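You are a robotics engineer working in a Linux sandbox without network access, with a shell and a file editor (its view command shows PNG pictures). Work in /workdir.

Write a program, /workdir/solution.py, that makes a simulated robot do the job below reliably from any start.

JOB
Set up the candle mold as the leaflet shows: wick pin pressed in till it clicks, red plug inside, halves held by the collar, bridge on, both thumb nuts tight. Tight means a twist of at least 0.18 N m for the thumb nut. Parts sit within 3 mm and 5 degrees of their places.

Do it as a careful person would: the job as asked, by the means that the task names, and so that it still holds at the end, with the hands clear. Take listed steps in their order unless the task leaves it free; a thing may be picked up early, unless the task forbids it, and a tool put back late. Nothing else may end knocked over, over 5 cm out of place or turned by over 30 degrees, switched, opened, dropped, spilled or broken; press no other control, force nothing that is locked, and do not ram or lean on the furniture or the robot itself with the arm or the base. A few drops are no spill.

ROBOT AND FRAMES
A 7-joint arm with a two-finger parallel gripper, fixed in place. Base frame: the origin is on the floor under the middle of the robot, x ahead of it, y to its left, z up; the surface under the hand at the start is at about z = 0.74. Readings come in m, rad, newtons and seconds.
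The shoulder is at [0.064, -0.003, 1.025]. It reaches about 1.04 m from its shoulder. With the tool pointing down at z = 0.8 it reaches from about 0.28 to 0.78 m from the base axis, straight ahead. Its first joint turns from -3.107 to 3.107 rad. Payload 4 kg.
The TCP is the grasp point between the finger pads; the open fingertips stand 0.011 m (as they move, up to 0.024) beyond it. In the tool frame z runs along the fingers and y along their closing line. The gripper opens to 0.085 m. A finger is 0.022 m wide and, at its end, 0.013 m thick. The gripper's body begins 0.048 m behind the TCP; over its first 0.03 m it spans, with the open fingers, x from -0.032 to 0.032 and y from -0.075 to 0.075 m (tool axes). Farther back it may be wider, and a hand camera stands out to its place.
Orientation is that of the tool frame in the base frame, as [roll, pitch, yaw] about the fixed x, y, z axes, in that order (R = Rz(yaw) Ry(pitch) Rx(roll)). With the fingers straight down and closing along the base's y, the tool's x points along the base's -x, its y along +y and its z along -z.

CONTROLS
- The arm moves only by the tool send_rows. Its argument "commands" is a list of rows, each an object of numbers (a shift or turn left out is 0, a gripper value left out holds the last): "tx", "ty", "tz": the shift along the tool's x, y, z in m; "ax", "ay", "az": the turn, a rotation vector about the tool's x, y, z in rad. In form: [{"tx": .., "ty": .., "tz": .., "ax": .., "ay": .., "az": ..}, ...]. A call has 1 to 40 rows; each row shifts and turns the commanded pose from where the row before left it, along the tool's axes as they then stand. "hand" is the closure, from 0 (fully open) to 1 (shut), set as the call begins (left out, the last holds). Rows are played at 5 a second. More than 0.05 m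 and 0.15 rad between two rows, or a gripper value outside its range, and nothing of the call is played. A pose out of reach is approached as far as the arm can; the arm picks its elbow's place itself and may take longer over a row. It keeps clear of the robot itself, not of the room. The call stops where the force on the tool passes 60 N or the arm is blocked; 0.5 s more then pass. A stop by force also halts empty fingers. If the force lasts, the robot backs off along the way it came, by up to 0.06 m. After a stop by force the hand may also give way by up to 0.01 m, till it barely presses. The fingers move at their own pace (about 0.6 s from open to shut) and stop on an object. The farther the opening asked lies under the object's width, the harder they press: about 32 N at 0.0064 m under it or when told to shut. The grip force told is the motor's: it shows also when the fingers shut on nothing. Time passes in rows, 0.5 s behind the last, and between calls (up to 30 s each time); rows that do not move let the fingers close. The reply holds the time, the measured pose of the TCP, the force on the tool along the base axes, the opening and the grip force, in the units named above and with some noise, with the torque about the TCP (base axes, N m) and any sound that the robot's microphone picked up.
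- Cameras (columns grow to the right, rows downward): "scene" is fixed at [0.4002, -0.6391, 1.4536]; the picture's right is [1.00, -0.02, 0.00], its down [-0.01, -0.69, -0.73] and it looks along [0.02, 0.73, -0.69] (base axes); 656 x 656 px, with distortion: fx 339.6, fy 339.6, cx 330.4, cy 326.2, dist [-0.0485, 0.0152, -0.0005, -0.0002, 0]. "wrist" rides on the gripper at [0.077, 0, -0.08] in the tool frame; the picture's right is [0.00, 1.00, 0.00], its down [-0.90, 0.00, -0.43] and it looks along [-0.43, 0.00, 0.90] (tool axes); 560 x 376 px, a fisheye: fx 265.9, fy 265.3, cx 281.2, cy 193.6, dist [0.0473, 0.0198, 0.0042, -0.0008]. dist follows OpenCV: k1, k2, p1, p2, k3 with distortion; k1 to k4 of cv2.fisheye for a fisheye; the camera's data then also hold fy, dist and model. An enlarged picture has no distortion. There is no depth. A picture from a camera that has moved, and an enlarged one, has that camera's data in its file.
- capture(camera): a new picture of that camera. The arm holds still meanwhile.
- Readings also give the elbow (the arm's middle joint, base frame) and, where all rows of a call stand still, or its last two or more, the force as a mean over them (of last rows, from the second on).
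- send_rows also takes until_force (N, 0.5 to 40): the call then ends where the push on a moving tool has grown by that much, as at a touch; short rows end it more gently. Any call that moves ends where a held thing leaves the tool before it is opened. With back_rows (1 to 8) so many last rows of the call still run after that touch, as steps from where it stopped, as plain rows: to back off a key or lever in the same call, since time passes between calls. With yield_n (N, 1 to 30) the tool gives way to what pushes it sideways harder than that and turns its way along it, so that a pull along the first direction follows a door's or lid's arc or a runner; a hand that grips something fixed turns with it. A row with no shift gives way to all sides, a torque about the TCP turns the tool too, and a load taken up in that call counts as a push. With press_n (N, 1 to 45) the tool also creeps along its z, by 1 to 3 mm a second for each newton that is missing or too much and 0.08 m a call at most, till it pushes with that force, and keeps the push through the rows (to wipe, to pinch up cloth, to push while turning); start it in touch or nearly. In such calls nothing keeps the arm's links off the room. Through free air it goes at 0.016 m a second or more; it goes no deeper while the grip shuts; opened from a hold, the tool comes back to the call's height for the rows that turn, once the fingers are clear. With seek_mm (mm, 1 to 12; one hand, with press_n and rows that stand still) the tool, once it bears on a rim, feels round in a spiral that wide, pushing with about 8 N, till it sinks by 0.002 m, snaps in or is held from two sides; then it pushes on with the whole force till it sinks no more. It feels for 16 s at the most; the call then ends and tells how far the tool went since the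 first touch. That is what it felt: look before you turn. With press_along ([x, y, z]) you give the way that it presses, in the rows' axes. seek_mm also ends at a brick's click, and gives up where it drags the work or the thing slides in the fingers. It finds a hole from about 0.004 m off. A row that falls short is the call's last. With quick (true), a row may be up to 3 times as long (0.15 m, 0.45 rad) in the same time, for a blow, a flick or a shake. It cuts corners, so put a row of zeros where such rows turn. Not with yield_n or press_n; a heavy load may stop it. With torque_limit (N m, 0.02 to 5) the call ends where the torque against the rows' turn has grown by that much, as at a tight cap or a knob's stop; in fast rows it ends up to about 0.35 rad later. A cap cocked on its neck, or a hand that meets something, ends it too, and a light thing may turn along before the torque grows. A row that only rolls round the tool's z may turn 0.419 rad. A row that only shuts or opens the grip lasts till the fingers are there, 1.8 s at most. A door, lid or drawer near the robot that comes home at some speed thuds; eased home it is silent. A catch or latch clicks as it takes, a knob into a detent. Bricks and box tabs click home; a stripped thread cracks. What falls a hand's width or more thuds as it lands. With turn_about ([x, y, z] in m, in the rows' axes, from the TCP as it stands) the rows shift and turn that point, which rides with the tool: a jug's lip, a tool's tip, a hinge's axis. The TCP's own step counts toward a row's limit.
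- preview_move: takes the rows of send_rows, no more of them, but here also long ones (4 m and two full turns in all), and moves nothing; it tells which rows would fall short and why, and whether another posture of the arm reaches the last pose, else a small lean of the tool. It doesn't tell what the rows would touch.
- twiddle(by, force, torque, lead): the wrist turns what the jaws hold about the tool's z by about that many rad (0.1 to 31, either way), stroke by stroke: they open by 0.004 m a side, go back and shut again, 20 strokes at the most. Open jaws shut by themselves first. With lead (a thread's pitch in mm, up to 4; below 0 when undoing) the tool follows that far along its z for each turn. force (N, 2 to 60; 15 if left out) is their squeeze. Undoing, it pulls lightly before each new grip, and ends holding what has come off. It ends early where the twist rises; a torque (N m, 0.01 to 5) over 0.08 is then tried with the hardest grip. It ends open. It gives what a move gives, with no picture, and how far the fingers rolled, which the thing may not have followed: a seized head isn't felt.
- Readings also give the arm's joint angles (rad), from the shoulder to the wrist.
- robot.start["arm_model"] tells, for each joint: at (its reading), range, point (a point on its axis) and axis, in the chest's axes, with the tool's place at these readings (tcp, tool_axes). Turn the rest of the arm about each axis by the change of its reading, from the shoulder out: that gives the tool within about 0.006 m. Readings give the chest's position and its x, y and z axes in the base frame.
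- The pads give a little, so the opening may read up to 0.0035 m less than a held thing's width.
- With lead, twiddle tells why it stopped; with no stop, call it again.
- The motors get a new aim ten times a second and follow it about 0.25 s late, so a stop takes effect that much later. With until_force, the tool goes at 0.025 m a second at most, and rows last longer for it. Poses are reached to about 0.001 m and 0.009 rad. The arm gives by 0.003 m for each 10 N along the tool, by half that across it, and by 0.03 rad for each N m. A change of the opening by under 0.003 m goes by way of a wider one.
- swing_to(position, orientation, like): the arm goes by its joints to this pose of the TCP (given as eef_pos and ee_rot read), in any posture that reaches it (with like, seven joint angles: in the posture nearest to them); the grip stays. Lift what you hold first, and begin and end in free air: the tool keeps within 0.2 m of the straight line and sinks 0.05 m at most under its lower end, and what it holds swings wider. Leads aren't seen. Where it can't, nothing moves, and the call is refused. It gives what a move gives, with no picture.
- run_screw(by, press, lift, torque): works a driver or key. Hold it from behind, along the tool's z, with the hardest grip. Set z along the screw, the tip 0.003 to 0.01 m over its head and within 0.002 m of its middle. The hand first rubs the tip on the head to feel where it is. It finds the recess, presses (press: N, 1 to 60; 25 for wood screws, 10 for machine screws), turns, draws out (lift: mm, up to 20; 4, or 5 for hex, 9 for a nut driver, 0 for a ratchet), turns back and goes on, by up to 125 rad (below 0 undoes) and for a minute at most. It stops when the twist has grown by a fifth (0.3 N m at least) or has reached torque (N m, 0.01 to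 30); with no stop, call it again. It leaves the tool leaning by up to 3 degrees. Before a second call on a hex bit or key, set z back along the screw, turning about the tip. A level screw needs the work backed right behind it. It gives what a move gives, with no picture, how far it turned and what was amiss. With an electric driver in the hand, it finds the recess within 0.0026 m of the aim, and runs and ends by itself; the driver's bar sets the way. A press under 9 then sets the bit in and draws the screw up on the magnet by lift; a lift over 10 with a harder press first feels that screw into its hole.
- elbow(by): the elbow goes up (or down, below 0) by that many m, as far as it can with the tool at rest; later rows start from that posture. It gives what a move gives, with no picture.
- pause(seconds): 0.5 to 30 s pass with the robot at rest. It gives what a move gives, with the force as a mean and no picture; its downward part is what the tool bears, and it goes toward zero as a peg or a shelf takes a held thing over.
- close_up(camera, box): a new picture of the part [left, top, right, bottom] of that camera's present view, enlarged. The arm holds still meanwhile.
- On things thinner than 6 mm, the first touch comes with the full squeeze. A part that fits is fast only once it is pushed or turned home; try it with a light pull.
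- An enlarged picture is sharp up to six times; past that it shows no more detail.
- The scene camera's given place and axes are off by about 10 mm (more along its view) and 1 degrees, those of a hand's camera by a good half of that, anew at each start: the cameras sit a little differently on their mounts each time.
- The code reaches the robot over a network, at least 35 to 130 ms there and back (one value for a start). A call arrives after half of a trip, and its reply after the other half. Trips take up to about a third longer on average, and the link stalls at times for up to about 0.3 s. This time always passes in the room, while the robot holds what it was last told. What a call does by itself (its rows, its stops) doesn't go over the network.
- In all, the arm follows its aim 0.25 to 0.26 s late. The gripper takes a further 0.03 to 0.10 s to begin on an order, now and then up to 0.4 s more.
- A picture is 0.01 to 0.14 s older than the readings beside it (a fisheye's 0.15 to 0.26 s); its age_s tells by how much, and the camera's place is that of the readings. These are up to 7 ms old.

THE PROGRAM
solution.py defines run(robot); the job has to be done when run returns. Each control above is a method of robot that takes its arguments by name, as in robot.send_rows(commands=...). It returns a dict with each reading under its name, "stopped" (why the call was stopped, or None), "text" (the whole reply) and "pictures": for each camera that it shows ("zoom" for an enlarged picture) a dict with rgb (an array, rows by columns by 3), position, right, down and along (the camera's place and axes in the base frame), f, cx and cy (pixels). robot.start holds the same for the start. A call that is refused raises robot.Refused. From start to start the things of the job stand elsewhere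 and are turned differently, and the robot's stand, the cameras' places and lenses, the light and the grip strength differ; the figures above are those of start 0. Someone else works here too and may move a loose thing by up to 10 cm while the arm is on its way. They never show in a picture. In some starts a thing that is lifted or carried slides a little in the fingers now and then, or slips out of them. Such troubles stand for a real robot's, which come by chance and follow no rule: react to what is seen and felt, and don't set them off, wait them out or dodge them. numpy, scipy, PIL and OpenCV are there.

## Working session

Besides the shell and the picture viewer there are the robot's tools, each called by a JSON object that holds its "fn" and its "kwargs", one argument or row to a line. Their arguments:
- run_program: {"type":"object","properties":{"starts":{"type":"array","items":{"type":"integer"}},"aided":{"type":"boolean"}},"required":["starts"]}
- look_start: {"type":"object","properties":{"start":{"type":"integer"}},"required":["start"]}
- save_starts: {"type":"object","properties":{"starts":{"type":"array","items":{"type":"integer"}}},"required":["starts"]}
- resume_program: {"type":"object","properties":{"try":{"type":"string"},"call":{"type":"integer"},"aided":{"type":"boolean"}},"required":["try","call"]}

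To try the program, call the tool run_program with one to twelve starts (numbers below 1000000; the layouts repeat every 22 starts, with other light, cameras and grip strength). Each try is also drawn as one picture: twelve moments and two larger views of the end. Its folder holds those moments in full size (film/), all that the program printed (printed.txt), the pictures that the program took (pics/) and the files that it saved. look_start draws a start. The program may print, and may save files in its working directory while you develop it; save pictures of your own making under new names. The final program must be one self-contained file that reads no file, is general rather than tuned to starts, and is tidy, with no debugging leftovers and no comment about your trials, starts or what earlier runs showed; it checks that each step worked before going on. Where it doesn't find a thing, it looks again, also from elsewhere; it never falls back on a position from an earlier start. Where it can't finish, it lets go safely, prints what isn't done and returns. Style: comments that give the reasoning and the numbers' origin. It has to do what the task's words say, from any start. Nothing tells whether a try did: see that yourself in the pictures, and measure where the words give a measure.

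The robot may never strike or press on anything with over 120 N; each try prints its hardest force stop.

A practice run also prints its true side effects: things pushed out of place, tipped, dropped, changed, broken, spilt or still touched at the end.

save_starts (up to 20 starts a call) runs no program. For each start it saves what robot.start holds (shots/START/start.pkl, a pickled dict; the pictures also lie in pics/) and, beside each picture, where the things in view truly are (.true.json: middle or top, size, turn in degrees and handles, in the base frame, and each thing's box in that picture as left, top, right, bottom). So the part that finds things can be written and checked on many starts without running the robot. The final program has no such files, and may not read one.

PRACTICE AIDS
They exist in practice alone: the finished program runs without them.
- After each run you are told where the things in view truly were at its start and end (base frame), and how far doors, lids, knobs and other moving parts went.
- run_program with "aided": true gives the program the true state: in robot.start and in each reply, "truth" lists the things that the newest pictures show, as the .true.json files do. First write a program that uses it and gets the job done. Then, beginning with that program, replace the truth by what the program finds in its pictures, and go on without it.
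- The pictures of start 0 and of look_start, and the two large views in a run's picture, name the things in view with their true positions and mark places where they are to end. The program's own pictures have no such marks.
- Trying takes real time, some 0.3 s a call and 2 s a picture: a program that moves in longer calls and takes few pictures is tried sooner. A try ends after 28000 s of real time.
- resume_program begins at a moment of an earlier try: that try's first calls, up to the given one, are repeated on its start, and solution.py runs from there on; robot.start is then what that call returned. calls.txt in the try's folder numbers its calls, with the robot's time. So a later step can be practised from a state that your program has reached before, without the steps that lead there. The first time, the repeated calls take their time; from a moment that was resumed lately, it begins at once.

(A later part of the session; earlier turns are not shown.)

```bash
cd /workdir/dev; sed -n 1,420p p5_job.py
```

```text
# ---------------------------------------------------------------- handling

class Setback(Exception):
    """Something didn't work; the step is tried again after a new look round."""


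class Slip(Setback):
    """A part has left the fingers. That comes by chance, and is no sign that the step can't work."""


# A way to take a thing: its pose, turned to suit; the tool's pose in that frame; and what is to
# point up when it is laid down again, or None if it can go to its seat as it is held.
Plan = namedtuple("Plan", "merit room opening thing pose grip grasp up")


def ring(radius, count):
    return list(arc(radius, 0, ANY, count=count)[:, :3])


def apart(points, others):
    """How far each point lies from the nearest of the others, seen from above."""
    return cKDTree(others[:, :2]).query(points[:, :2])[0]


class Bench:
    """What stands where, and the moves that all steps share."""

    HEADROOM = 0.135        # over the table: the pin's tip, the tallest thing, is at 0.121

    def __init__(self, robot):
        self.robot, self.arm = robot, Arm(robot)
        self.eyes = Eyes(self.arm)
        self.table, self.foot = 0.74, None
        self.done = {}                  # the steps that are done, by name
        self.loose, self.clutter = [], np.zeros((0, 3))
        self.first_look = self.last_look = None     # wide pictures, and the things known in them
        self.unsure = {}                # kind that may lie any way up: where it last was
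        self.misses = Counter()         # of each kind that wasn't as the wide pictures had it
        self.tried = []                 # the grasps that were tried since a part last came away
        self.held = self.hold = self.plan = None    # a thing, its pose in the hand, how it was taken
        self.opening, self.least = OPEN, 0.0        # to let go of it; below which it is gone

    # ---- moving

    def go(self, *way, **options):
        """Like the arm's go, but a part that is lost on the way is a setback."""
        stopped = self.arm.go(*way, **options)
        if self.held and (self.arm.width < self.least or "left the tool" in stopped):
            kind, self.held = self.held.kind, None
            self.unsure[kind] = self.arm.tool[:3, 3]
            raise Slip(f"the {kind.name} slipped out of the fingers")
        return stopped

    def move(self, *way, **options):
        if stopped := self.go(*way, **options):
            raise Setback(stopped)

    def aloft(self, tool):
        """A pose raised till the fingers and their load pass over everything."""
        lowest = tool[2, 3] - 0.028
        if self.held:
            lowest = min(lowest, apply(tool @ self.hold, self.held.kind.corners)[:, 2].min())
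        return pose(max(0, self.table + self.HEADROOM - lowest) * Z) @ tool

    def rise(self, by=None):
        """Straight up, as far as the reach allows that; if not told how far, then aloft."""
        tool = self.arm.tool
        by = (self.aloft(tool) - tool)[2, 3] if by is None else by
        if by > 0.001:
            heights = np.linspace(0, by, int(by / 0.025) + 2)[1:]
            self.move(*[drawn_in(pose(z * Z) @ tool) for z in heights])

    def travel(self, goal, **options):
        """Up, and across to above the goal; upright in between, if the wrist can't turn tilted."""
        def way_to(end):
            return [drawn_in(self.aloft(tool)) for tool in self.arm.sweep(self.aloft(end))]

        self.rise()
        if not all(map(reachable, way_to(goal)[:-1])):
            for stop in (self.arm.tool, goal):
                if stop[2, 2] > -0.9:
                    self.move(*way_to(levelled(stop)))
        way = way_to(goal)
        self.move(*way, still=2, **options)
        if norm((self.arm.tool - way[-1])[:3]) > 0.1:
            raise Setback("the arm didn't get there")

    def sink(self, goal):
        """Down to a pose where nothing should be in the way; a touch before it is a setback."""
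        by = (self.arm.tool - goal)[2, 3]
        heights = np.linspace(by, 0, int(abs(by) / 0.02) + 2)[1:]
        stopped = self.go(*[drawn_in(pose(z * Z) @ goal) for z in heights], step=0.005, until_force=4)
        if stopped and (self.arm.tool - goal)[2, 3] > 0.003:
            raise Setback("something is in the way")

    def settle(self, goal, point=0 * Z):
        """A small move that ends with a point of the hand within 0.5 mm: the joints stick a bit."""
        self.move(goal, still=1)
        for _ in range(3):
            miss = apply(goal, point) - apply(self.arm.tool, point)
            if norm(miss[:2]) < 0.00055:
                break
            self.move(pose(0.8 * miss) @ self.arm.tool, still=1)

    def lower(self, by, force=4):
        """Down at 10 mm a second, till it pushes with that force."""
        self.go(pose(-by * Z) @ self.arm.tool, step=0.002, until_force=force)

    def unfold(self):
        """Gets the elbow up and the shoulder facing forward, as posture() takes them to be."""
        home = self.overhead(0.25, 0.5, 0.42)
        self.travel(home, hand=0.0)
        joints = self.arm.reply["joint angles"]
        if abs(wrap(joints[0] - 0.25)) > 0.5 or abs(wrap(joints[2])) > 0.5:
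            self.arm.read(self.robot.swing_to(
                position=home[:3, 3].tolist(), like=[0.25, 0.1, 0, 1.5, 0, 1.2, 0],
                orientation=Rotation.from_matrix(home[:3, :3]).as_euler("xyz").tolist()))

    # ---- places to look from

    def overhead(self, az, radius, height):
        """The hand's pose that has the camera there, looking almost straight down."""
        tool = hand(az, 0.35)
        camera = np.array([SHOULDER[0] + radius * np.cos(az), radius * np.sin(az), self.table + height])
        return placed(tool, camera - (tool @ MOUNT)[:3, 3])

    def vantage(self, tool, point):
        """The hand aloft, turned like `tool`, where it sees a point past the fingers and their load."""
        tool = self.aloft(placed(tool, point))
        camera = tool @ MOUNT
        ray = camera[:3, :3] @ (0, -0.3, 1)
        return pose(point - camera[:3, 3] - ray * (point - camera[:3, 3])[2] / ray[2]) @ tool

    def over_foot(self, y, z, closing=0.0):
        """The upright hand over the foot, closing in that direction, its last joint mid-range."""
        return min((self.foot @ pose((0, y, z)) @ hand(closing + side * np.pi / 2) for side in (-1, 1)),
                   key=lambda tool: abs(posture(tool)[2]))

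    def two_views(self, point, size):
        """Pictures from 6 cm to either side of here, for the depth that one doesn't give."""
        here, views = self.arm.tool, []
        for side in (-0.06, 0.06):
            self.move(drawn_in(here @ pose(side * Y)), still=2)
            views.append(self.eyes.zoom(point, size))
        return views

    def views_round(self, point, size):
        views = []
        for yaw, slant in ((-2.2, -0.35), (-1.2, 0), (0, 0.4), (1.2, 0), (2.2, -0.35)):
            for tilt in (slant, 0, -0.2):       # near the robot, the slant folds the arm too far
                tool = looking_at(point, 0.23, azimuth(point) + yaw, tilt)
                if reachable(drawn_in(self.aloft(tool))):
                    self.travel(tool, hand=0.0)
                    views.append(self.eyes.zoom(point, size))
                    break
        return views

    # ---- finding

    def find_foot(self):
        """Searches ahead, then to either side."""
        for az, radius in ((0.25, 0.5), (0.25, 0.62), (-0.4, 0.55), (0.9, 0.55)):
            self.travel(self.overhead(az, radius, 0.42))
            for foot in self.eyes.search([self.eyes.wide()], Foot, plane((0.6, 0.1), (0.35, 0.65)),
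                                         self.table + PLATE, 1):
                return foot
        raise Setback("the foot isn't to be seen")

    def calibrate(self):
        foot = self.find_foot()
        foot, share = self.eyes.calibrate(self.views_round(foot[:3, 3] + 0.025 * Z, Foot.size), foot)
        note("calib", share, foot[:3, 3], self.eyes.mount)  # dev
        if share < 0.6:
            raise Setback("the views of the foot don't agree")
        self.foot, self.table = foot, foot[2, 3] - PLATE

    def check_foot(self, tool):
        """The foot stands loose, so it is measured anew before each step, with the hand so turned."""
        for _ in range(2):
            self.travel(self.vantage(tool, self.foot[:3, 3]))
            view = self.eyes.zoom(self.foot[:3, 3], Foot.size)
            (foot, share), (farther, better) = (
                self.eyes.measure([view], Foot.plate, self.foot, [reach, reach, 0, 0, 0, 10 * reach],
                                  reach) for reach in (0.002, 0.015))
            foot, share = (farther, better) if better > share + 0.1 else (foot, share)
            note("foot", share, (foot - self.foot)[:3, 3] * 1e3, better, view, foot, Foot.plate)  # dev
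            if share > 0.3:
                self.foot = foot
                return
            found = self.find_foot()
            self.foot = found @ pose(turn=np.pi * Z * (found[:3, 0] @ self.foot[:3, 0] < 0))
        raise Setback("the foot can't be measured")

    def floor(self, points):
        """The height of the table, or of the foot's plate, under each point."""
        return self.table + PLATE * (abs(apply(inv(self.foot), points)[:, :2]) < (0.05, 0.075)).all(1)

    def built(self):
        return [Thing(Foot, self.foot)] + [Thing(step.kind, self.foot @ step.seat)
                                           for step in self.done.values() if step.kind]

    def besides(self, thing):
        return self.built() + [other for other in self.loose if other is not thing]

    def tops(self, things, near=None):
        """What the hand has to keep off; it spans 0.25 m at the most round a point near it."""
        tops = np.vstack([self.clutter, *[thing.cloud() for thing in things]])
        return tops if near is None else tops[norm(tops - near, axis=1) < 0.25]

    def sweep_up(self, things):
        """Known things are no clutter; 14 mm is the blur of the chart round them."""
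        known = np.vstack([thing.cloud() for thing in things])
        self.clutter = self.clutter[(apart(self.clutter, known) > 0.014)
                                    & (self.floor(self.clutter) == self.table)]

    def grid(self):
        """The table round the foot, as far as the arm reaches."""
        return plane((0.61, self.foot[1, 3]), (0.35, 0.52))

    def survey(self, wanted):
        """Eight wide pictures, from other places after each miss, give the parts that stand upright."""
        views, az, grid = [], azimuth(self.foot[:3, 3]), self.grid()
        attempt = sum(self.misses[kind] for kind in wanted) % 3
        for out, turns in ((-0.16, (0.5, 0, -0.5)), (0, (-0.3, 0.3)), (0.16, (0.35, 0, -0.35))):
            for turn in turns:
                self.travel(self.overhead(az + turn * (1 + 0.3 * attempt),
                                          0.52 + out * (1 + 0.15 * attempt), 0.33), hand=0.0)
                views.append(self.eyes.wide())
        self.loose = []
        for kind, count in wanted.items():
            # The pin stands in a hole, in its block or in the foot, 6 mm off the table.
            found = self.eyes.search(views, kind, grid, self.table + 0.006 * (kind is Pin), count + 2)
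            found = [at for at in found if kind is Pin or self.floor(at[None, :3, 3]) == self.table]
            self.loose += [Thing(kind, at) for at in found[:count]]
        missing = wanted - Counter(thing.kind for thing in self.loose)
        if missing and not self.first_look and attempt < 2:
            # Later looks are compared with the first, so every part should be known in it.
            self.misses[next(iter(missing))] += 1
            raise Setback("not all the parts are to be seen")
        self.last_look = views
        self.first_look = self.first_look or (views, self.built() + self.loose)
        holes = [thing.pose[:3, 3] for thing in self.first_look[1] if thing.kind is Pin]
        if Pin in self.unsure:
            self.loose = [thing for thing in self.loose if thing.kind is not Pin or apart(
                thing.pose[None, :3, 3], np.array(holes + [self.foot[:3, 3]])) < 0.01]
        self.clutter = self.eyes.clutter(views, grid, self.table)
        self.sweep_up(self.built() + self.loose)
        self.clutter = np.vstack([self.clutter, *[ring(0.024, 16) + hole + 0.012 * Z for hole in holes]])

    def trace(self, kind, known, looked):
        """The next place to look at: where a kind's colour shows most that didn't show at first."""
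        grid, heights = self.grid(), self.table + np.array([0.01, 0.035, 0.07, 0.1])
        now, first = (self.eyes.glow(views, kind, things, grid, heights)
                      for views, things in ((self.last_look, known), self.first_look))
        places = [self.foot[:3, 3], self.unsure.get(kind, self.foot[:3, 3])]
        places += [thing.middle() for thing in self.first_look[1] if thing.kind is kind]
        away = np.min([norm(grid - place[:2], axis=2) for place in places], 0)
        new = (now - 1.5 * first).max(0) / (1 + (away / 0.1)**2)    # few parts fall 0.1 m away
        for place in looked:
            new[norm(grid - place[:2], axis=2) < 0.5 * kind.size] = 0
        cell = np.unravel_index(new.argmax(), new.shape)
        note("traces", kind.name, new[cell], grid[cell])  # dev
        return np.r_[grid[cell], heights[now[:, cell[0], cell[1]].argmax()]]

    def inspect(self, kind, near, known):
        """Looks from all round for a part that may lie any way up; None if there is none."""
        for _ in range(2):
            views = self.views_round(near, kind.size + 0.05)
            if len(views) < 3:
                return None
            images = self.eyes.novel(views, kind, known, self.first_look, np.r_[near[:2], self.table])
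            found, contrast = self.eyes.locate(views, images, kind, near, self.floor)
            if kind.flips and found[2, 2] < 0:
                found = found @ pose(kind.height * Z, np.pi * X)
            there = contrast > 0.4      # the parts give 0.6 to 0.95
            if kind is not Pin and found[2, 2] > 0.7:
                # Edges tell more than colour, which shadows smear and a standing half's walls,
                # mirroring the foot, lose.
                edged, share = self.eyes.measure(views, kind.outline, found, [0.002] * 3 + [0.05] * 3,
                                                 0.004, kind.height / 2)
                note("edged", kind.name, share, found[2, 2], views[len(views) // 2], edged, kind.outline)  # dev
                if share > 0.35:
                    found = edged
                    there = all(norm(Thing(kind, found).middle() - other.middle()) > 0.008
                                for other in known if other.kind is kind)
            thing = Thing(kind, found, inspected=True)
            note("views", kind.name, near)  # dev
            note("located", kind.name, contrast, self.eyes.margin, found[2, :3], views[len(views) // 2], found, lambda eye: kind.corners)  # dev
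            if not there:
                return None
            near, before = thing.middle(), near
            if norm(near - before) < 0.035:     # else the pictures may have cut it off
                break
        if thing.upright():
            at, floor = found[:3, 3], self.floor(found[None, :3, 3])[0]
            thing.pose = pose((*at[:2], at[2] if at[2] > floor + 0.004 else floor),
                              np.arctan2(found[1, 0], found[0, 0]) * Z)
        elif kind.alike is ROUND:       # spun till its y lies level, for the fingers to close along
            thing.pose = found @ pose(turn=np.arctan2(found[2, 1], found[2, 0]) * Z)
        self.loose = [other for other in self.loose
                      if other.kind is not kind or norm((other.middle() - near)[:2]) > 0.02] + [thing]
        self.sweep_up([thing])
        return thing

    def find(self, kind, count):
        """The things of a kind to choose from, of which so many are still to be put on.

        A tall part that stands is the right way up; a flat one that has fallen needs a closer look.
        """
        def of_kind():
            return [thing for thing in self.loose if thing.kind is kind]

        trust = (kind.height > 0.05 or kind not in self.unsure) and self.misses[kind] % 3 < 2
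        sure = [thing for thing in of_kind() if trust or thing.inspected]
        others = self.built() + [thing for thing in self.loose if thing.kind is not kind]
        looked = []
        while len(sure) < count and len(looked) < 5:
            looked.append(self.trace(kind, others + sure, looked))
            if thing := self.inspect(kind, looked[-1], others + sure):
                sure.append(thing)
        if len(sure) == count:
            self.loose = [thing for thing in self.loose if thing.kind is not kind] + sure
        if not of_kind():
            self.misses[kind] += 1
            raise Setback(f"no {kind.name} is to be seen")
        # One that has fallen onto the foot is in the other's way.
        on_foot = [thing for thing in sure if apart(thing.cloud(), self.foot[None, :3, 3]).min() < 0.045]
        return on_foot or sure or of_kind()

    def sight(self, thing, reach, views=None):
        """Measures a standing thing closely. It may have been moved since it was last seen."""
        kind, lean = thing.kind, 0.04 if views else 0
        views = views or [self.eyes.zoom(apply(thing.pose, 0.7 * kind.height * Z), kind.size + 2 * reach)]
        along = 0.0003 if kind is Pin and not lean else reach
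        found, share = self.eyes.measure(
            views, kind.outline, thing.pose, [along, reach, 0, lean, lean, 0.1 * (len(kind.turns) > 1)],
            reach, kind.height / 2)
        note("sight", kind.name, share, (found - thing.pose)[:3, 3] * 1e3, views[-1], found, kind.outline)  # dev
        if share < 0.35:
            self.misses[kind] += 1
            raise Setback(f"the {kind.name} isn't where it was")
        thing.pose = found

    # ---- taking and leaving

    def room(self, tool, width, tops):
        """The room round the hand at a pose, up to 8 mm; -1 if the arm doesn't reach it."""
        if not all(reachable(pose(z * Z) @ tool, least_bend=-0.25) for z in (0, 0.025)):
            return -1
        corners = apply(tool, hand_corners(width))
        over = (corners[:, 2] - self.floor(corners)).min() + 0.001
        return min(clearance(tool, width, tops), over if over < 0 else 0.008)

    def merit(self, tool, room):
        """Room for the hand counts most; then a bent wrist, as a straight one makes the elbow swing
        out; then a short turn."""
        _, bend, roll = posture(tool)
        turn = abs(roll - self.arm.reply["joint angles"][6])
        return room - 0.02 * (room < 0) - 0.006 * (bend < 0.3) - 0.0005 * turn

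    def plans(self, thing, own, grips, tilts):
        """Each way to take a thing. Laying it down costs as much as 7 mm of room, and so does each
        quarter turn that it needs after that."""
        kind, others = thing.kind, self.tops(self.besides(thing), thing.middle())
        tops = np.vstack([others, thing.cloud()])
        for turn, grip, tilt in product(kind.alike, grips, tilts):
            part = thing.pose @ pose(turn=turn * Z)
            roll = abs(part[2, :3] @ grip.across)
            if roll > 0.72 or apply(part, np.array(grip.at))[2] < thing.cloud()[:, 2].min() + 0.0005:
                continue
            grasp = inv(part) @ gripping(part, grip, tilt)
            if any(grip is each for each in own) and (
                    -0.75 < tilt_of(grasp, Z) < -0.4 if kind is Pin else thing.upright() and tilt == 0):
                due, up = -1, Z
            else:
                due, up = min(rests(kind, grasp, part[2, :3]), key=lambda rest: rest[0],
                              default=(3, part[2, :3]))
            tool = part @ off_the_table(kind, grasp, grip.width, (part[2, :3], up))
            for width in (opening(grip), grip.width + 0.006):       # 3 mm a side will do at a pinch
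                if (room := self.room(tool, width, tops)) > 0:
                    break
            if room > 0 and clearance(tool, grip.width - 0.006, others) < 0:
                room = -0.003       # the fingers would shut on its neighbour too
            merit = (self.merit(tool, room) + grip.bonus
                     - 0.007 * (due + 1) - 0.002 * abs(tilt) - 0.01 * roll
                     - 0.005 * sum(norm((tool - other) * [1, 1, 1, 20]) < 0.4 for other in self.tried))
            yield Plan(merit, room, width, thing, part, grip, inv(part) @ tool, up if due >= 0 else None)

    def shoves(self, thing):
        """Each way to push a part 5 cm along with the shut fingers, as (merit, tool, stroke)."""
        cloud, middle = thing.cloud(), thing.middle()
        others, low = self.tops(self.besides(thing), middle), cloud[:, 2].min()
        tops = np.vstack([others, cloud])
        walls = others[abs(others[:, 2] - low - 0.021) < 0.019]     # 2 to 40 mm up from its underside
        for angle in ROUND[::2]:
            way = pose(turn=angle * Z)[:3, 0]
            # The part may slide along what it leans on, but not into it.
            if min(apart(cloud + along * way, walls).min() for along in (0.015, 0.03, 0.05)) < 0.003:
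                continue
            end = middle + 0.05 * way       # best in the open, and mid-way in the arm's reach
            gain = min(apart(end[None], others)[0], 0.06) - 0.1 * abs(end[0] - 0.55)
            # The shut tips are 26 mm across: they start 6 mm behind the part and 3 mm up its side.
            behind = middle + (((cloud - middle) @ way).min() - 0.019) * way
            for yaw, tilt, side in product(ROUND[::9], (-0.3, 0, 0.3), (-0.009, 0, 0.009)):
                tips = np.r_[behind[:2], low + 0.003 + 0.01 * abs(tilt)] + side * np.cross(Z, way)
                tool = placed(hand(angle + yaw, tilt), tips) @ pose(-fingertip(0) * Z)
                room = self.room(tool, 0, tops)
                if room > 0:
                    room = min(room, *(self.room(pose(along * way) @ tool, 0, others)
                                       for along in (0.025, 0.05)))
                if room > 0:
                    yield self.merit(tool, room) + 0.2 * (gain - abs(side)), tool, 0.05 * way

    def shove(self, thing):
        """Pushes a part out from where the fingers don't get round it. Tells if there was a way."""
        best = max(self.shoves(thing), key=lambda shove: shove[0], default=None)
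        if best is None or thing.kind is Pin and thing.upright():
            return False
```

```bash
cd /workdir/dev; sed -n 421,820p p5_job.py
```

```text
        _, tool, stroke = best
        note("shove", thing.kind.name, best[0], tool[:3, 3], tool[:3, 2], stroke * 1e3)  # dev
        self.unsure[thing.kind], self.tried = thing.middle(), []
        self.travel(tool, hand=1.0)
        self.sink(tool)
        self.go(pose(stroke) @ tool, step=0.004, until_force=3)
        thing.pose = pose((self.arm.tool - tool)[:3, 3]) @ thing.pose
        self.move(pose(-0.1 * stroke) @ self.arm.tool)
        self.rise()
        return True

    def pick(self, kind, count):
        """Takes a part in one of its own grips. One that has fallen over, is hemmed in or stands too
        far off is first turned and laid down where the hand gets at it."""
        things, own = self.find(kind, count), count == 1 and kind.last_grips or kind.grips
        for _ in range(6):
            plans = [plan for thing in things for plan in self.plans(thing, own, own, kind.tilts)]
            if not any(plan.up is None and plan.merit > 0 for plan in plans):
                plans += [plan for thing in things for plan in self.plans(
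                    thing, own, kind.grips + kind.last_grips + kind.catches, np.arange(-3, 6) / 5)]
            plan = max(plans, key=lambda plan: plan.merit)
            thing, known = plan.thing, False
            # The hand's boxes are some 3 mm too large; each grasp that fails asks for more room.
            if plan.room > 0.003 * (len(self.tried) - 1) or not self.shove(thing):
                self.take(plan)
                if plan.up is None:
                    return
                stood = thing.upright()
                self.set_down(plan.up)
                known = stood or kind is Half and thing.upright()
            things = [thing]
            if not known:
                things = [self.inspect(kind, thing.middle(), self.besides(thing))]
                if not things[0]:
                    raise Setback(f"the {kind.name} has rolled away")
        raise Setback(f"the {kind.name} can't be stood up")

    def take(self, plan):
        thing = plan.thing
        kind, thing.pose = thing.kind, plan.pose
        note("take", kind.name, plan.merit, thing.pose[:3, 3], "tilt", tilt_of(thing.pose @ plan.grasp, Z), plan.grip, plan.up)  # dev
        if plan.merit < -0.5:
            raise Setback(f"the {kind.name} is out of reach")
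        self.opening, standing = plan.opening, thing.upright()
        self.tried.append(thing.pose @ plan.grasp)

        def over(gap):
            """The grasp, raised till the fingertips are so far over the part."""
            tool = thing.pose @ plan.grasp
            return pose((thing.cloud()[:, 2].max() + gap + 0.024 - tool[2, 3]) * Z) @ tool

        self.travel(over(0.05), hand=closure(self.opening))
        if standing:
            self.sight(thing, 0.008, kind is Pin and self.two_views(thing.middle(), Pin.size))
            self.travel(over(0.05))
            self.sink(over(0.012))
            self.move(still=1)
            self.sight(thing, 0.004)
        else:
            self.sink(over(0.012))
        self.settle(over(0.012))
        self.sink(thing.pose @ plan.grasp)
        self.settle(thing.pose @ plan.grasp, 0.015 * Z)
        if kind is Pin and not standing:        # it is so thin that the tips have to feel the table
            self.lower(0.006, force=2)
        self.arm.grip(0)
        note("shut", kind.name, self.arm.width)  # dev
        own = standing and plan.up is None
        self.least = max(0.002, own * (plan.grip.width - 0.005))
        if not self.least < self.arm.width < plan.grip.width + (0.003 if own else 0.008):
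            self.misses[kind] += 1
            raise Setback(f"the fingers missed the {kind.name}")
        self.held, self.hold, self.plan = thing, inv(self.arm.tool) @ thing.pose, plan
        self.tried = []
        if own and kind is not Pin:     # the fingers have centred and squared it, while it stands
            self.check_hold([0.001, 0.002, 0, 0, 0, 0.03], 0.003)

    def check_hold(self, spread=None, reach=0.005):
        """Measures how the part sits in the fingers: it may slide and tip between the pads."""
        kind, part = self.held.kind, self.arm.tool @ self.hold
        view = self.eyes.zoom(apply(part, 0.5 * kind.height * Z), kind.size)
        spread = np.multiply(spread or kind.play, [1, 1, 1, 1, 1, len(kind.turns) > 1])
        (found, share), (farther, better) = (
            self.eyes.measure([view], kind.held, part, times * spread, times * reach,
                              kind.grips[0].at[2]) for times in (1, 3))
        found, share = (farther, better) if better > share + 0.15 else (found, share)
        note("hold", kind.name, share, better, (inv(part) @ found)[:3, 3] * 1e3, np.degrees(rotvec(inv(part) @ found)), view, found, kind.held)  # dev
        if share > 0.44:        # a fit to the edges of a neighbour gets up to 0.4
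            self.hold = inv(self.arm.tool) @ found

    def carrying(self, part):
        return part @ inv(self.hold)

    def free_spot(self, up):
        """A pose on the table near by for the held part, where the hand can take it up again."""
        kind, here = self.held.kind, self.arm.tool[:3, 3]
        others = self.besides(self.held)
        lying = Thing(kind, upending(up))
        lying = pose(-np.r_[lying.middle()[:2], lying.cloud()[:, 2].min()]) @ lying.pose
        spots = np.array([(x, self.foot[1, 3] + y, self.table) for x in np.arange(0.44, 0.72, 0.03)
                          for y in np.arange(-0.33, 0.34, 0.03)])
        # Up to 0.67 m from the shoulder the hand comes straight down, with reach to spare.
        spots = spots[norm((spots - SHOULDER)[:, :2], axis=1) < 0.67]
        worth = np.minimum(apart(spots, self.tops(others)), 0.1) - 0.05 * norm(spots - here, axis=1)
        options = []
        for k, yaw in product(np.argsort(-worth)[:20], ROUND[::3]):
            part = pose(spots[k], yaw * Z) @ lying
            tools = [pose(0.012 * Z) @ self.carrying(part)]
            if abs(up[2]) < 0.7 and kind is not Bridge:     # next, the hand leans over its top end
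                tool = placed(hand(np.arctan2(-part[1, 2], -part[0, 2]), FORWARD),
                              apply(part, np.array(kind.grips[0].at)) + 0.012 * Z)
                tools += [tool @ pose(-back * Z) for back in (0.015, 0.035)]
            tops = self.tops(others, spots[k])
            merit = min(self.merit(tool, self.room(tool, self.opening, tops)) for tool in tools)
            options.append((merit + 0.1 * worth[k], part))
        note("spot", max(o[0] for o in options), max(options, key=lambda option: option[0])[1][:3, 3])  # dev
        return max(options, key=lambda option: option[0])[1]

    def set_down(self, up):
        """Lays the held part on a free spot, with its direction `up` pointing upward."""
        thing, spot = self.held, self.free_spot(up)
        self.travel(self.carrying(spot))
        # A part that has swung in the fingers touches down sooner or later than it should.
        self.lower((self.arm.tool - self.carrying(spot))[2, 3] + 0.025, force=3)
        thing.pose, self.held = spot, None
        if abs(self.arm.tool[2, 1]) > 0.5:      # leant sideways, the lower finger has little room
            self.arm.grip(self.arm.width + 0.006)
            self.move(self.arm.tool @ pose(-0.02 * Z), step=0.004)
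        else:
            self.arm.grip(self.opening)
        self.rise()


# ---------------------------------------------------------------- the steps of the leaflet

# Where a part meets a rim it is tried again beside the aim; most fits allow about 1 mm.
BESIDE = [0 * Z, 0 * Z, *ring(0.001, 6), *ring(0.002, 8)]


class Job(Bench):
    def present(self, seat, lowest=0.0):
        """Carries the part to above its seat on the foot. Gives the seat, turned to suit the hand."""
        tops = self.tops([Thing(Foot, self.foot), *[t for t in self.loose if t is not self.held]])

        def merit(seat):
            tool = self.carrying(pose(lowest * Z) @ self.foot @ seat)
            return self.merit(tool, self.room(tool, self.opening, tops))

        seat = max((seat @ pose(turn=turn * Z) for turn in self.held.kind.alike), key=merit)
        self.check_foot(self.carrying(self.foot @ seat))
        self.travel(self.carrying(self.foot @ seat))
        self.check_hold()
        return seat

    def bring(self, seat, offset):
        """Holds the part so far off its seat, along the foot's axes."""
        goal = self.carrying(self.foot @ pose(offset) @ seat)
        if (self.arm.tool - goal)[2, 3] > 0.004:
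            self.sink(goal)
        self.settle(goal, self.hold[:3, 3])

    def height(self, seat):
        return ((self.arm.tool @ self.hold) - self.foot @ seat)[2, 3]

    def feel_in(self, seat, start, end):
        """Lowers the part from `start` to `end` above its seat, trying beside wherever it catches."""
        for shift in BESIDE:
            self.bring(seat, shift + start * Z)
            self.lower(self.height(seat) - end + 0.002)
            note("feel", self.held.kind.name, shift * 1e3, (inv(self.foot @ seat) @ self.arm.tool @ self.hold)[:3, 3] * 1e3, self.arm.reply["ft_force"])  # dev
            if self.height(seat) < end + 0.0015:
                return
            start = self.height(seat) + 0.004
            self.rise(0.004)
            self.check_hold()
        raise Setback(f"the {self.held.kind.name} doesn't go on")

    def let_go(self):
        self.loose = [thing for thing in self.loose if thing is not self.held]
        self.held = None
        self.arm.grip(self.opening)
        self.rise()

    def height_over(self, kind, seat):
        """How high two views show a part over its seat; infinite if it isn't there and upright."""
        part = self.foot @ seat
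        top = apply(part, kind.height * Z)
        self.travel(self.vantage(self.over_foot(0, 0), top), hand=0.0)
        views = self.two_views(top, kind.size)
        spread = [0.001, 0.001, 0.002, 0.02, 0.02, 0.03 * (len(kind.turns) > 1)]
        fits = [self.eyes.measure(views, kind.seated, pose(lift * Z) @ part, spread, 0.003, kind.height)
                for lift in (0, 0.003, 0.006)]      # a nut stays 6 mm up till it is turned
        found, share = max(fits, key=lambda each: each[1])
        off = inv(part) @ found
        note("sits", kind.name, share, apply(off, kind.height * Z) * 1e3 - kind.height * 1e3 * Z, np.degrees(rotvec(off)), views[-1], found, kind.seated)  # dev
        shift = apply(off, kind.height * Z) - kind.height * Z
        there = share > 0.3 and norm(shift[:2]) < 0.003 and norm(rotvec(off)) < np.radians(5)
        return abs(shift[2]) if there else np.inf

    def sits(self, step):
        """The views tell heights to 1.5 mm; a part that is caught on a rim stays 5 mm up or more."""
        return self.height_over(step.kind, step.seat) < 0.0035 + 0.006 * (step.kind is Nut)

    def press_pin(self, seat):
        self.opening = 0.016
        seat = self.present(seat)
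        self.bring(seat, 0.009 * seat[:3, 1] + (PIN_DEPTH + 0.025) * Z)
        self.lower(0.045, force=2)
        self.arm.clicked = False
        for shift in BESIDE:
            # Its end rests on the plate beside the hole; at a known height a picture tells where.
            tool = self.arm.tool
            self.hold = inv(tool) @ pose((PIN_DEPTH - self.height(seat)) * Z) @ tool @ self.hold
            self.check_hold()
            self.rise(0.004)
            self.bring(seat, shift + (PIN_DEPTH + 0.004) * Z)
            self.lower(0.01, force=2)
            note("pin", shift * 1e3, (inv(self.foot) @ self.arm.tool @ self.hold)[:3, 3] * 1e3, self.arm.reply["ft_force"])  # dev
            if self.height(seat) < PIN_DEPTH - 0.001:     # it has found the hole's chamfer
                # It clicks at 10 to 20 N, 2 mm short of the bottom; the arm gives 0.3 mm a newton.
                for force in (20, 32):
                    self.lower(self.height(seat) + 0.0003 * force, force)
                    note("pressed", force, self.height(seat) * 1e3, self.arm.reply["ft_force"], self.arm.clicked)  # dev
                    if self.arm.clicked:
                        return
                break
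        raise Setback("the pin doesn't click into its hole")

    def pin_tip(self):
        """Where the tip is, in the foot's frame: the pin has play in its hole."""
        base = self.foot @ pose(-0.005 * Z)
        self.travel(self.over_foot(0, 0) @ pose(0.02 * X), hand=0.0)
        views = self.two_views(apply(base, 0.085 * Z), 0.08)
        found, share = self.eyes.measure(views, Pin.upper_end, base, [0, 0, 0, 0.04, 0.04, 0], 0.006)
        tip = apply(inv(self.foot) @ found, (Pin.height - 0.006) * Z)
        note("tip", share, tip * 1e3, views[-1], found, Pin.upper_end)  # dev
        if share < 0.3:
            raise Setback("the pin doesn't stand in the foot")
        return tip * [1, 1, 0]

    def right_pin(self):
        """Pinches the pin's tip to the middle if it leans more than the next part's hole allows."""
        for _ in range(3):
            self.tip = self.pin_tip()
            if norm(self.tip) < 0.0013:
                break
            pinch = self.over_foot(0, 0.094 + fingertip(0.005), np.arctan2(self.tip[1], self.tip[0]))
            self.opening = 0.02
            self.travel(pinch, hand=closure(self.opening))
            self.sink(pinch)
            self.settle(pinch, 0.02 * Z)
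            self.arm.grip(0)
            self.let_go()

    def slip_plug(self, seat):
        self.opening = 0.045
        seat = self.present(seat, 0.03)
        # Over the tip first, then down the middle till the palm nears the tip; from there it slides.
        self.feel_in(pose(self.tip) @ seat, 0.108, 0.088)
        self.feel_in(seat, 0.086, 0.031)

    def stand_half(self, seat):
        self.opening = 0.054
        seat, outward = self.present(seat), seat[:3, 0]
        # It comes down nearer to the post, clear of the other half, and closes in above the plug.
        self.bring(seat, 0.011 * outward + 0.105 * Z)
        self.bring(seat, 0.011 * outward + 0.027 * Z)
        self.feel_in(pose(0.0004 * outward) @ seat, 0.027, 0)

    def slide_collar(self, seat):
        self.opening = 0.068
        self.feel_in(self.present(seat), Half.height - seat[2, 3] + 0.004, 0)

    def lay_bridge(self, seat):
        self.opening = 0.032
        self.feel_in(self.present(seat), STUDS - SHOULDERS + 0.005, 0)

    def start_nut(self, seat):
        """It drops onto the stud as far as the start of its thread, six turns above the bridge."""
        self.feel_in(self.present(seat, 0.006), 0.014, 0.006)

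    def tighten(self, seat):
        """Runs a nut down its M6 thread of 1 mm pitch till the twist is well over 0.18 N m."""
        grip = Nut.grips[0]
        self.opening = opening(grip)
        self.check_foot(self.over_foot(0, 0))
        tool = self.over_foot(seat[1, 3], seat[2, 3] + grip.at[2] - 0.008 + fingertip(grip.width))
        self.travel(tool, hand=closure(self.opening))
        self.sink(tool)
        # Six turns take four calls. The pads slip at about 0.28 N m, those of a weak grip sooner.
        for torque in [0.25] * 6 + [0.21] * 3:
            # Stroke by stroke the hand creeps up the nut, so it is set back before each call.
            self.settle(placed(levelled(self.arm.tool), tool[:3, 3]), 0.015 * Z)
            stopped = self.arm.read(self.robot.twiddle(by=11, torque=torque, lead=1.0))
            note("twist", (inv(self.foot) @ self.arm.tool)[:3, 3] * 1e3, stopped)  # dev
            if stopped:
                break
        self.let_go()
        if "torque" not in stopped:
            raise Setback("the nut doesn't come tight")
        if self.height_over(Nut, seat) > 0.003:
            raise Setback("the nut is stuck above the bridge")

    def wanted(self):
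        return Counter(step.kind for step in STEPS if step.kind and step.name not in self.done)

    def do(self, step):
        if step.kind in (Plug, Bridge):
            self.right_pin()
        if step.kind and not self.held:
            self.pick(step.kind, self.wanted()[step.kind])
        step.work(self, step.seat)
        if self.held:
            self.let_go()
            # One half may push the other out of its place.
            halves = [other for other in self.done.values() if other.kind is step.kind is Half]
            if step.kind is not Pin and not all(map(self.sits, [step, *halves])):
                self.unsure[step.kind] = self.foot[:3, 3]
                raise Setback(f"the {step.kind.name} isn't in its place")
        self.done[step.name] = step

    def free_hand(self):
        """Lays down what is held; else opens, as the fingers may have shut on a part in place."""
        if not self.held:
            self.let_go()
        elif self.plan.up is not None:
            self.set_down(self.plan.up)
        elif self.held.kind is Pin:         # it can't stand; turned a quarter forward, it lies
            self.set_down(np.cross(Z, self.plan.grasp[:3, 1]))
        else:
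            self.set_down(Z)

    def take_stock(self, step):
        """Sees how things stand, at first and after a setback in this step."""
        if step.kind is Pin and self.arm.clicked:
            self.let_go()
            self.done[step.name] = step
        elif step.kind is Pin and self.held and self.plan.up is None:
            return
        self.free_hand()
        self.unfold()
        if self.foot is None:
            self.calibrate()
        elif step.kind:
            # A part may have fallen into its place, or have knocked a half out of its own.
            self.check_foot(self.over_foot(0, 0))
            for other in STEPS[1:]:
                if other is step or other.kind is Half and step.kind in (Half, Collar):
                    self.done.pop(other.name, None)
                    if self.sits(other):
                        self.done[other.name] = other
        if step.kind:
            self.survey(self.wanted())


# The seats are poses in the foot's frame: the halves' round sides face the posts, the collar rests
# on their flanges, the bridge on the posts' shoulders.
Step = namedtuple("Step", "name work kind seat")
ON_STUD = [pose((0, side * POST, SHOULDERS + Bridge.height)) for side in (1, -1)]
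STEPS = [Step("press the pin in", Job.press_pin, Pin, pose(-PIN_DEPTH * Z)),
         Step("put the plug on", Job.slip_plug, Plug, pose()),
         Step("stand the first half", Job.stand_half, Half, pose(turn=np.pi / 2 * Z)),
         Step("stand the second half", Job.stand_half, Half, pose(turn=-np.pi / 2 * Z)),
         Step("slide the collar on", Job.slide_collar, Collar, pose(0.048 * Z)),
         Step("lay the bridge on", Job.lay_bridge, Bridge, pose(SHOULDERS * Z, np.pi / 2 * Z)),
         Step("start the first nut", Job.start_nut, Nut, ON_STUD[0]),
         Step("tighten the first nut", Job.tighten, None, ON_STUD[0]),
         Step("start the second nut", Job.start_nut, Nut, ON_STUD[1]),
         Step("tighten the second nut", Job.tighten, None, ON_STUD[1]),
         Step("try the first nut again", Job.tighten, None, ON_STUD[0])]


def run(robot):
    job, setbacks, sure = Job(robot), Counter(), False
    while due := [step for step in STEPS if step.name not in job.done]:
        step = due[0]
        if setbacks[step.name] > 7:
            break
        try:
            if sure:
                note("step", step.name)  # dev
                job.do(step)
            else:
                job.take_stock(step)
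                sure = True
        except (Setback, robot.Refused, ValueError) as setback:     # the last: a fit with no answer
            print(f"{step.name}: {setback}")
            note("setback", step.name, str(setback))  # dev
            setbacks[step.name] += 0.3 if isinstance(setback, Slip) else 1
            sure = False
    try:
        job.free_hand()
        job.travel(job.overhead(azimuth(job.arm.tool[:3, 3]), 0.48, 0.4), hand=0.0)
    except (Setback, robot.Refused) as setback:
        print(f"clear the hand: {setback}")
    print("Not done: " + "; ".join(step.name for step in due) if due else "The mold is set up.")
```

```bash
cd /workdir; ls; ls runs 2>/dev/null | tail -20; cat dev/nt.sh; cat dev/ed.py; cat dev/devlog.py
```

```text
dev
pics
runs
shots
solution.py
start0
032_start115
033_start116
033_start117
033_start118
033_start119
033_start120
033_start121
033_start122
033_start123
034_start0
034_start1
034_start2
035_start124
035_start125
035_start126
035_start127
035_start128
035_start129
035_start130
035_start131
#!/bin/bash
# nt.sh folder from to [exclude]
sed -e 's/np.float64//g; s/array//g; s/Grip(at=/(/; s/across=//; s/, bonus=[-0-9.]*//; s/mold //; s/thumb //; s/wick //; s/red //' -e 's/\([0-9]\.[0-9][0-9][0-9]\)[0-9]*/\1/g; s/  */ /g' /workdir/runs/$1/notes.txt | awk -v a=$2 -v b=$3 '{if(match($0,/\[[0-9]+ t=/)) n=substr($0,RSTART+1,RLENGTH-4)+0; if(n>=a&&n<=b) print}' | grep -v -E "${4:-search|views|] step|spot}" | cut -c1-175
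def sub(f,pairs):
    s=open(f).read()
    for a,b in pairs:
        assert s.count(a)==1,(f,a,s.count(a))
        s=s.replace(a,b)
    open(f,'w').write(s)


# ---- dev only
import pickle as _pk, time as _tm, traceback as _tb
np.set_printoptions(precision=2, suppress=True, linewidth=200)
_P=None; _INJ=[]
class _Proxy:
    def __init__(s, robot):
        s._r=robot; s.start=robot.start; s.Refused=robot.Refused; s.log=[]; s.t=0; s.f=open('notes.txt','w'); s.truth=[]; s._add('start',{},robot.start)
    def _add(s,name,kw,r):
        r=dict(r); r['pictures']={k:{**v,'rgb':cv2.imencode('.jpg',v['rgb'],[cv2.IMWRITE_JPEG_QUALITY,97,cv2.IMWRITE_JPEG_SAMPLING_FACTOR,cv2.IMWRITE_JPEG_SAMPLING_FACTOR_444])[1]} for k,v in (r.get('pictures') or {}).items()}
        s.t=r.get('t',s.t); s.log.append((name,kw,r))
        if r['pictures']: s.truth=r.get('truth') or []
    def __getattr__(s,name):
        f=getattr(s._r,name)
        def call(**kw):
            if name=='send_rows' and _INJ and _job.held and len(kw['commands'][0])>1:
                for inj in _INJ:
                    if inj[0]==_job.held.kind.name:
                        if inj[1] in [q.name for q in _tb.extract_stack()]: inj[2]-=1
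                        if inj[2]<0:
                            _INJ.remove(inj); k=max(1,int(len(kw['commands'])*inj[3])); k2={**kw,'commands':kw['commands'][:k]}
                            r=f(**k2); s._add(name,k2,r)
                            if r['stopped'] and 'left the tool' in r['stopped']: return r
                            s.f.write('    ## drop %s at %s\n'%(inj,np.round(r['eef_pos'],3)))
                            for k2 in (dict(commands=[{'tx':0.}]*2,hand=closure(r['gripper_width']+.012)),dict(commands=[{'tx':0.}]*4,hand=1.0)):
                                r=f(**k2); s._add(name,k2,r)
                            return {**r,'stopped':'the held thing left the tool'} if r['gripper_width']<.002 else r
                        break
            r=f(**kw); s._add(name,kw,r)
            L=[l[:170] for l in r['text'].split('\n') if 'out of reach' in l or 'heard' in l or 'rolled' in l]
            if r.get('stopped') and 'changed by as much' not in r['stopped']: L.append('STOP '+r['stopped'][:170])
            if L: s.f.write('    !! [%d t=%.0f] %s\n'%(len(s.log)-1,s.t,L)); s.f.flush()
            return r
        return call
_notes=[]
def note(*a):
    a=list(a); extra=''; n=len(_P.log)-1
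    if len(a)>3 and isinstance(a[-3],View):
        v,T,o=a[-3:]; a=a[:-3]; seen=inv(v.tool@_job.eyes.mount)@T
        im=np.clip(v.rgb,0,255).astype(np.uint8)[...,::-1].copy()
        for p in v.project(apply(seen,o(inv(seen)[:3,3])[:,:3])):
            if abs(p).max()<2000: cv2.circle(im,tuple(np.rint(p*16).astype(int)),20,(0,255,0),-1,cv2.LINE_AA,4)
        cv2.imwrite('n%03d_%s.jpg'%(n,a[0]),im)
        _notes.append((n,a,T,v.tool,_job.eyes.mount))
        nm={'red plug':'mold plug','collar':'mold collar','bridge':'wick bridge'}.get(a[1],a[1]) if isinstance(a[1],str) else {'foot':'mold foot','tip':'wick pin'}[a[0]]
        c={'mold plug':.009*Z,'mold half':.04*Z+.0115*X,'mold collar':.009*Z,'wick bridge':.006*Z,'thumb nut':.008*Z,'wick pin':(.0575-.006*(a[0]=='tip'))*Z,'mold foot':.0435*Z}[nm]
        e=[(apply(T,c)-t['centre'],t.get('tilt')) for t in _P.truth if t['name']==nm]
        if e: e=min(e,key=lambda q:norm(q[0])); extra=' | err %s tilt %.1f/%s'%((e[0]*1e3).round(1),np.degrees(np.arccos(min(T[2,2],1))),e[1])
    _P.f.write('[%d t=%.0f] '%(n,_P.t)+' '.join('%.3f'%x if isinstance(x,(float,np.floating)) else str(x).replace('\n','') for x in a)+extra+'\n'); _P.f.flush()
_run=run; _init=Job.__init__
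def _keep(s,robot):
    global _job; _job=s; _init(s,robot)
Job.__init__=_keep
def run(robot):
    global _P; _P=_Proxy(robot)
    _scenario(np.random.default_rng(int(robot.start['pictures']['wrist']['rgb'].astype(np.int64).sum()) if robot.start.get('pictures') else 0))
    try: _run(_P)
    except Exception: _P.f.write(_tb.format_exc()); raise
    finally: _P.f.close(); _pk.dump(_P.log,open('log.pkl','wb')); _pk.dump(_notes,open('notes.pkl','wb'))
```

```bash
cd /workdir; grep -h "twist" runs/03[2-5]_*/notes.txt | sed -e 's/^\[[0-9]* t=[0-9]*\] twist \[[^]]*\]//' | sed -e 's/[0-9]\.[0-9]* rad/X rad/' | sort | uniq -c | sort -rn | head -30; echo; grep -n -B3 -A8 "too hard" runs/035_start127/notes.txt | cut -c1-260 | head -70
```

```text
    112  
     55  the twist at the wrist rose to the torque asked for
      1  it turns too hard, or the strokes slip, at about 0.23 N m
      1     !! [921 t=2161] ['fingers rolled: 5.149', 'STOP the twist at the wrist rose to the torque asked for']
      1     !! [882 t=2031] ['fingers rolled: 0.279', 'STOP the twist at the wrist rose to the torque asked for']
      1     !! [866 t=1998] ['fingers rolled: 5.009', 'STOP the twist at the wrist rose to the torque asked for']
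      1     !! [825 t=2036] ['fingers rolled: 0.017', 'STOP the twist at the wrist rose to the torque asked for']
      1     !! [812 t=2007] ['fingers rolled: 4.887', 'STOP the twist at the wrist rose to the torque asked for']
      1     !! [797 t=2027] ['fingers rolled: 0.035', 'STOP the twist at the wrist rose to the torque asked for']
      1     !! [783 t=1998] ['fingers rolled: 4.712', 'STOP the twist at the wrist rose to the torque asked for']
      1     !! [764 t=1882] ['fingers rolled: 0.035', 'STOP the twist at the wrist rose to the torque asked for']
      1     !! [756 t=1912] ['fingers rolled: 0.035', 'STOP the twist at the wrist rose to the torque asked for']
      1     !! [751 t=1853] ['fingers rolled: 4.974', 'STOP the twist at the wrist rose to the torque asked for']
      1     !! [747 t=1919] ['fingers rolled: 0.017', 'STOP the twist at the wrist rose to the torque asked for']
      1     !! [742 t=1882] ['fingers rolled: 4.992', 'STOP the twist at the wrist rose to the torque asked for']
      1     !! [736 t=1743] ['fingers rolled: 0.017', 'STOP the twist at the wrist rose to the torque asked for']
      1     !! [733 t=1888] ['fingers rolled: 4.887', 'STOP the twist at the wrist rose to the torque asked for']
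      1     !! [723 t=1713] ['fingers rolled: 5.323', 'STOP the twist at the wrist rose to the torque asked for']
      1     !! [715 t=1634] ['fingers rolled: 4.608', 'STOP the twist at the wrist rose to the torque asked for']
      1     !! [711 t=1491] ['fingers rolled: 5.096', 'STOP the twist at the wrist rose to the torque asked for']
      1     !! [702 t=1585] ['fingers rolled: 5.044', 'STOP the twist at the wrist rose to the torque asked for']
      1     !! [687 t=1568] ['fingers rolled: 4.817', 'STOP the twist at the wrist rose to the torque asked for']
      1     !! [661 t=1620] ['fingers rolled: 0.035', 'STOP the twist at the wrist rose to the torque asked for']
      1     !! [658 t=1924] ['fingers rolled: 10.821', 'STOP the twist at the wrist rose to the torque asked for']
      1     !! [654 t=1349] ['fingers rolled: 4.835', 'STOP the twist at the wrist rose to the torque asked for']
      1     !! [648 t=1595] ['fingers rolled: 7.348', 'STOP the twist at the wrist rose to the torque asked for']
      1     !! [644 t=1844] ['fingers rolled: 8.709', 'STOP the twist at the wrist rose to the torque asked for']
      1     !! [643 t=1444] ['fingers rolled: 4.817', 'STOP the twist at the wrist rose to the torque asked for']
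      1     !! [639 t=1614] ['fingers rolled: 0.035', 'STOP the twist at the wrist rose to the torque asked for']
      1     !! [627 t=1525] ['fingers rolled: 0.017', 'STOP the twist at the wrist rose to the torque asked for']

191-[626 t=1586] twist [ -0.04 -52.14 120.8 ] 
192-    !! [628 t=1634] ['fingers rolled: 10.996']
193-[628 t=1634] twist [ -0.53 -52.35 119.3 ] 
194:    !! [630 t=1712] ['fingers rolled: 9.826', 'STOP it turns too hard, or the strokes slip, at about 0.23 N m']
195:[630 t=1712] twist [  0.06 -52.24 121.2 ] it turns too hard, or the strokes slip, at about 0.23 N m
196-[632 t=1714] setback tighten the second nut the nut doesn't come tight
197-[634 t=1718] step tighten the second nut
198-[636 t=1722] foot 0.818 [ 0.2  -0.36  0.  ] 0.818 | err [ 0.5 -0.3  0.1] tilt 0.0/0
199-    !! [641 t=1782] ['fingers rolled: 10.996']
200-[641 t=1782] twist [ -0.21 -52.09 123.4 ] 
201-    !! [644 t=1844] ['fingers rolled: 8.709', 'STOP the twist at the wrist rose to the torque asked for']
202-[644 t=1844] twist [ -0.8  -52.59 121.6 ] the twist at the wrist rose to the torque asked for
203-[651 t=1857] sits thumb nut 0.833 [-0.66 -0.71  0.65] [-0.61  0.47  0.  ] | err [ 0.2 -0.1  0.3] tilt 0.8/0
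```

```bash
cd /workdir; ls runs/035_start127; ls runs/035_start127/film | head; tail -30 runs/035_start127/calls.txt | cut -c1-250
```

```text
calls.txt
film
film.png
log.pkl
n037_sight.jpg
n041_sight.jpg
n048_foot.jpg
n050_hold.jpg
n054_hold.jpg
n069_tip.jpg
n083_tip.jpg
n085_sight.jpg
n090_sight.jpg
n096_hold.jpg
n099_foot.jpg
n107_foot.jpg
n112_sits.jpg
n130_sight.jpg
n134_sight.jpg
n142_hold.jpg
n145_foot.jpg
n147_hold.jpg
n162_sits.jpg
n165_sight.jpg
n169_sight.jpg
n177_hold.jpg
n180_foot.jpg
n182_hold.jpg
n198_sits.jpg
n204_sits.jpg
n206_sight.jpg
n210_sight.jpg
n218_hold.jpg
n221_foot.jpg
n223_hold.jpg
n233_sits.jpg
n239_tip.jpg
n241_sight.jpg
n245_sight.jpg
n251_hold.jpg
n254_foot.jpg
n256_hold.jpg
n266_sits.jpg
n268_sight.jpg
n272_sight.jpg
n280_hold.jpg
n283_foot.jpg
n290_foot.jpg
n295_sits.jpg
n322_edged.jpg
n322_located.jpg
n332_located.jpg
n356_located.jpg
n383_located.jpg
n406_edged.jpg
n406_located.jpg
n408_sight.jpg
n412_sight.jpg
n420_hold.jpg
n429_foot.jpg
n434_sits.jpg
n460_edged.jpg
n460_located.jpg
n471_located.jpg
n473_sight.jpg
n477_sight.jpg
n486_hold.jpg
n489_foot.jpg
n491_hold.jpg
n496_hold.jpg
n508_sits.jpg
n511_foot.jpg
n532_sits.jpg
n556_located.jpg
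n583_edged.jpg
n583_located.jpg
n585_sight.jpg
n589_sight.jpg
n597_hold.jpg
n600_foot.jpg
n602_hold.jpg
n614_sits.jpg
n617_foot.jpg
n636_foot.jpg
n651_sits.jpg
n653_foot.jpg
n665_sits.jpg
notes.pkl
notes.txt
pics
printed.txt
solution.py
00_0s.png
01_50s.png
02_110s.png
03_161s.png
04_240s.png
05_335s.png
06_548s.png
07_827s.png
08_1101s.png
09_1364s.png
639 1725.9 s send_rows
640 1726.9 s send_rows
641 1781.8 s twiddle
642 1782.7 s send_rows
643 1783.7 s send_rows
644 1844.1 s twiddle
645 1845.2 s send_rows
646 1846.2 s send_rows
647 1853.8 s send_rows
648 1855.2 s send_rows
649 1855.2 s close_up
650 1856.8 s send_rows
651 1856.8 s close_up
652 1859.0 s send_rows
653 1859.1 s close_up
654 1860.8 s send_rows
655 1862.6 s send_rows
656 1863.5 s send_rows
657 1864.5 s send_rows
658 1924.3 s twiddle
659 1925.5 s send_rows
660 1926.4 s send_rows
661 1929.8 s send_rows
662 1931.1 s send_rows
663 1931.2 s close_up
664 1933.0 s send_rows
665 1933.0 s close_up
666 1935.1 s send_rows
667 1935.9 s send_rows
668 1939.6 s send_rows
```

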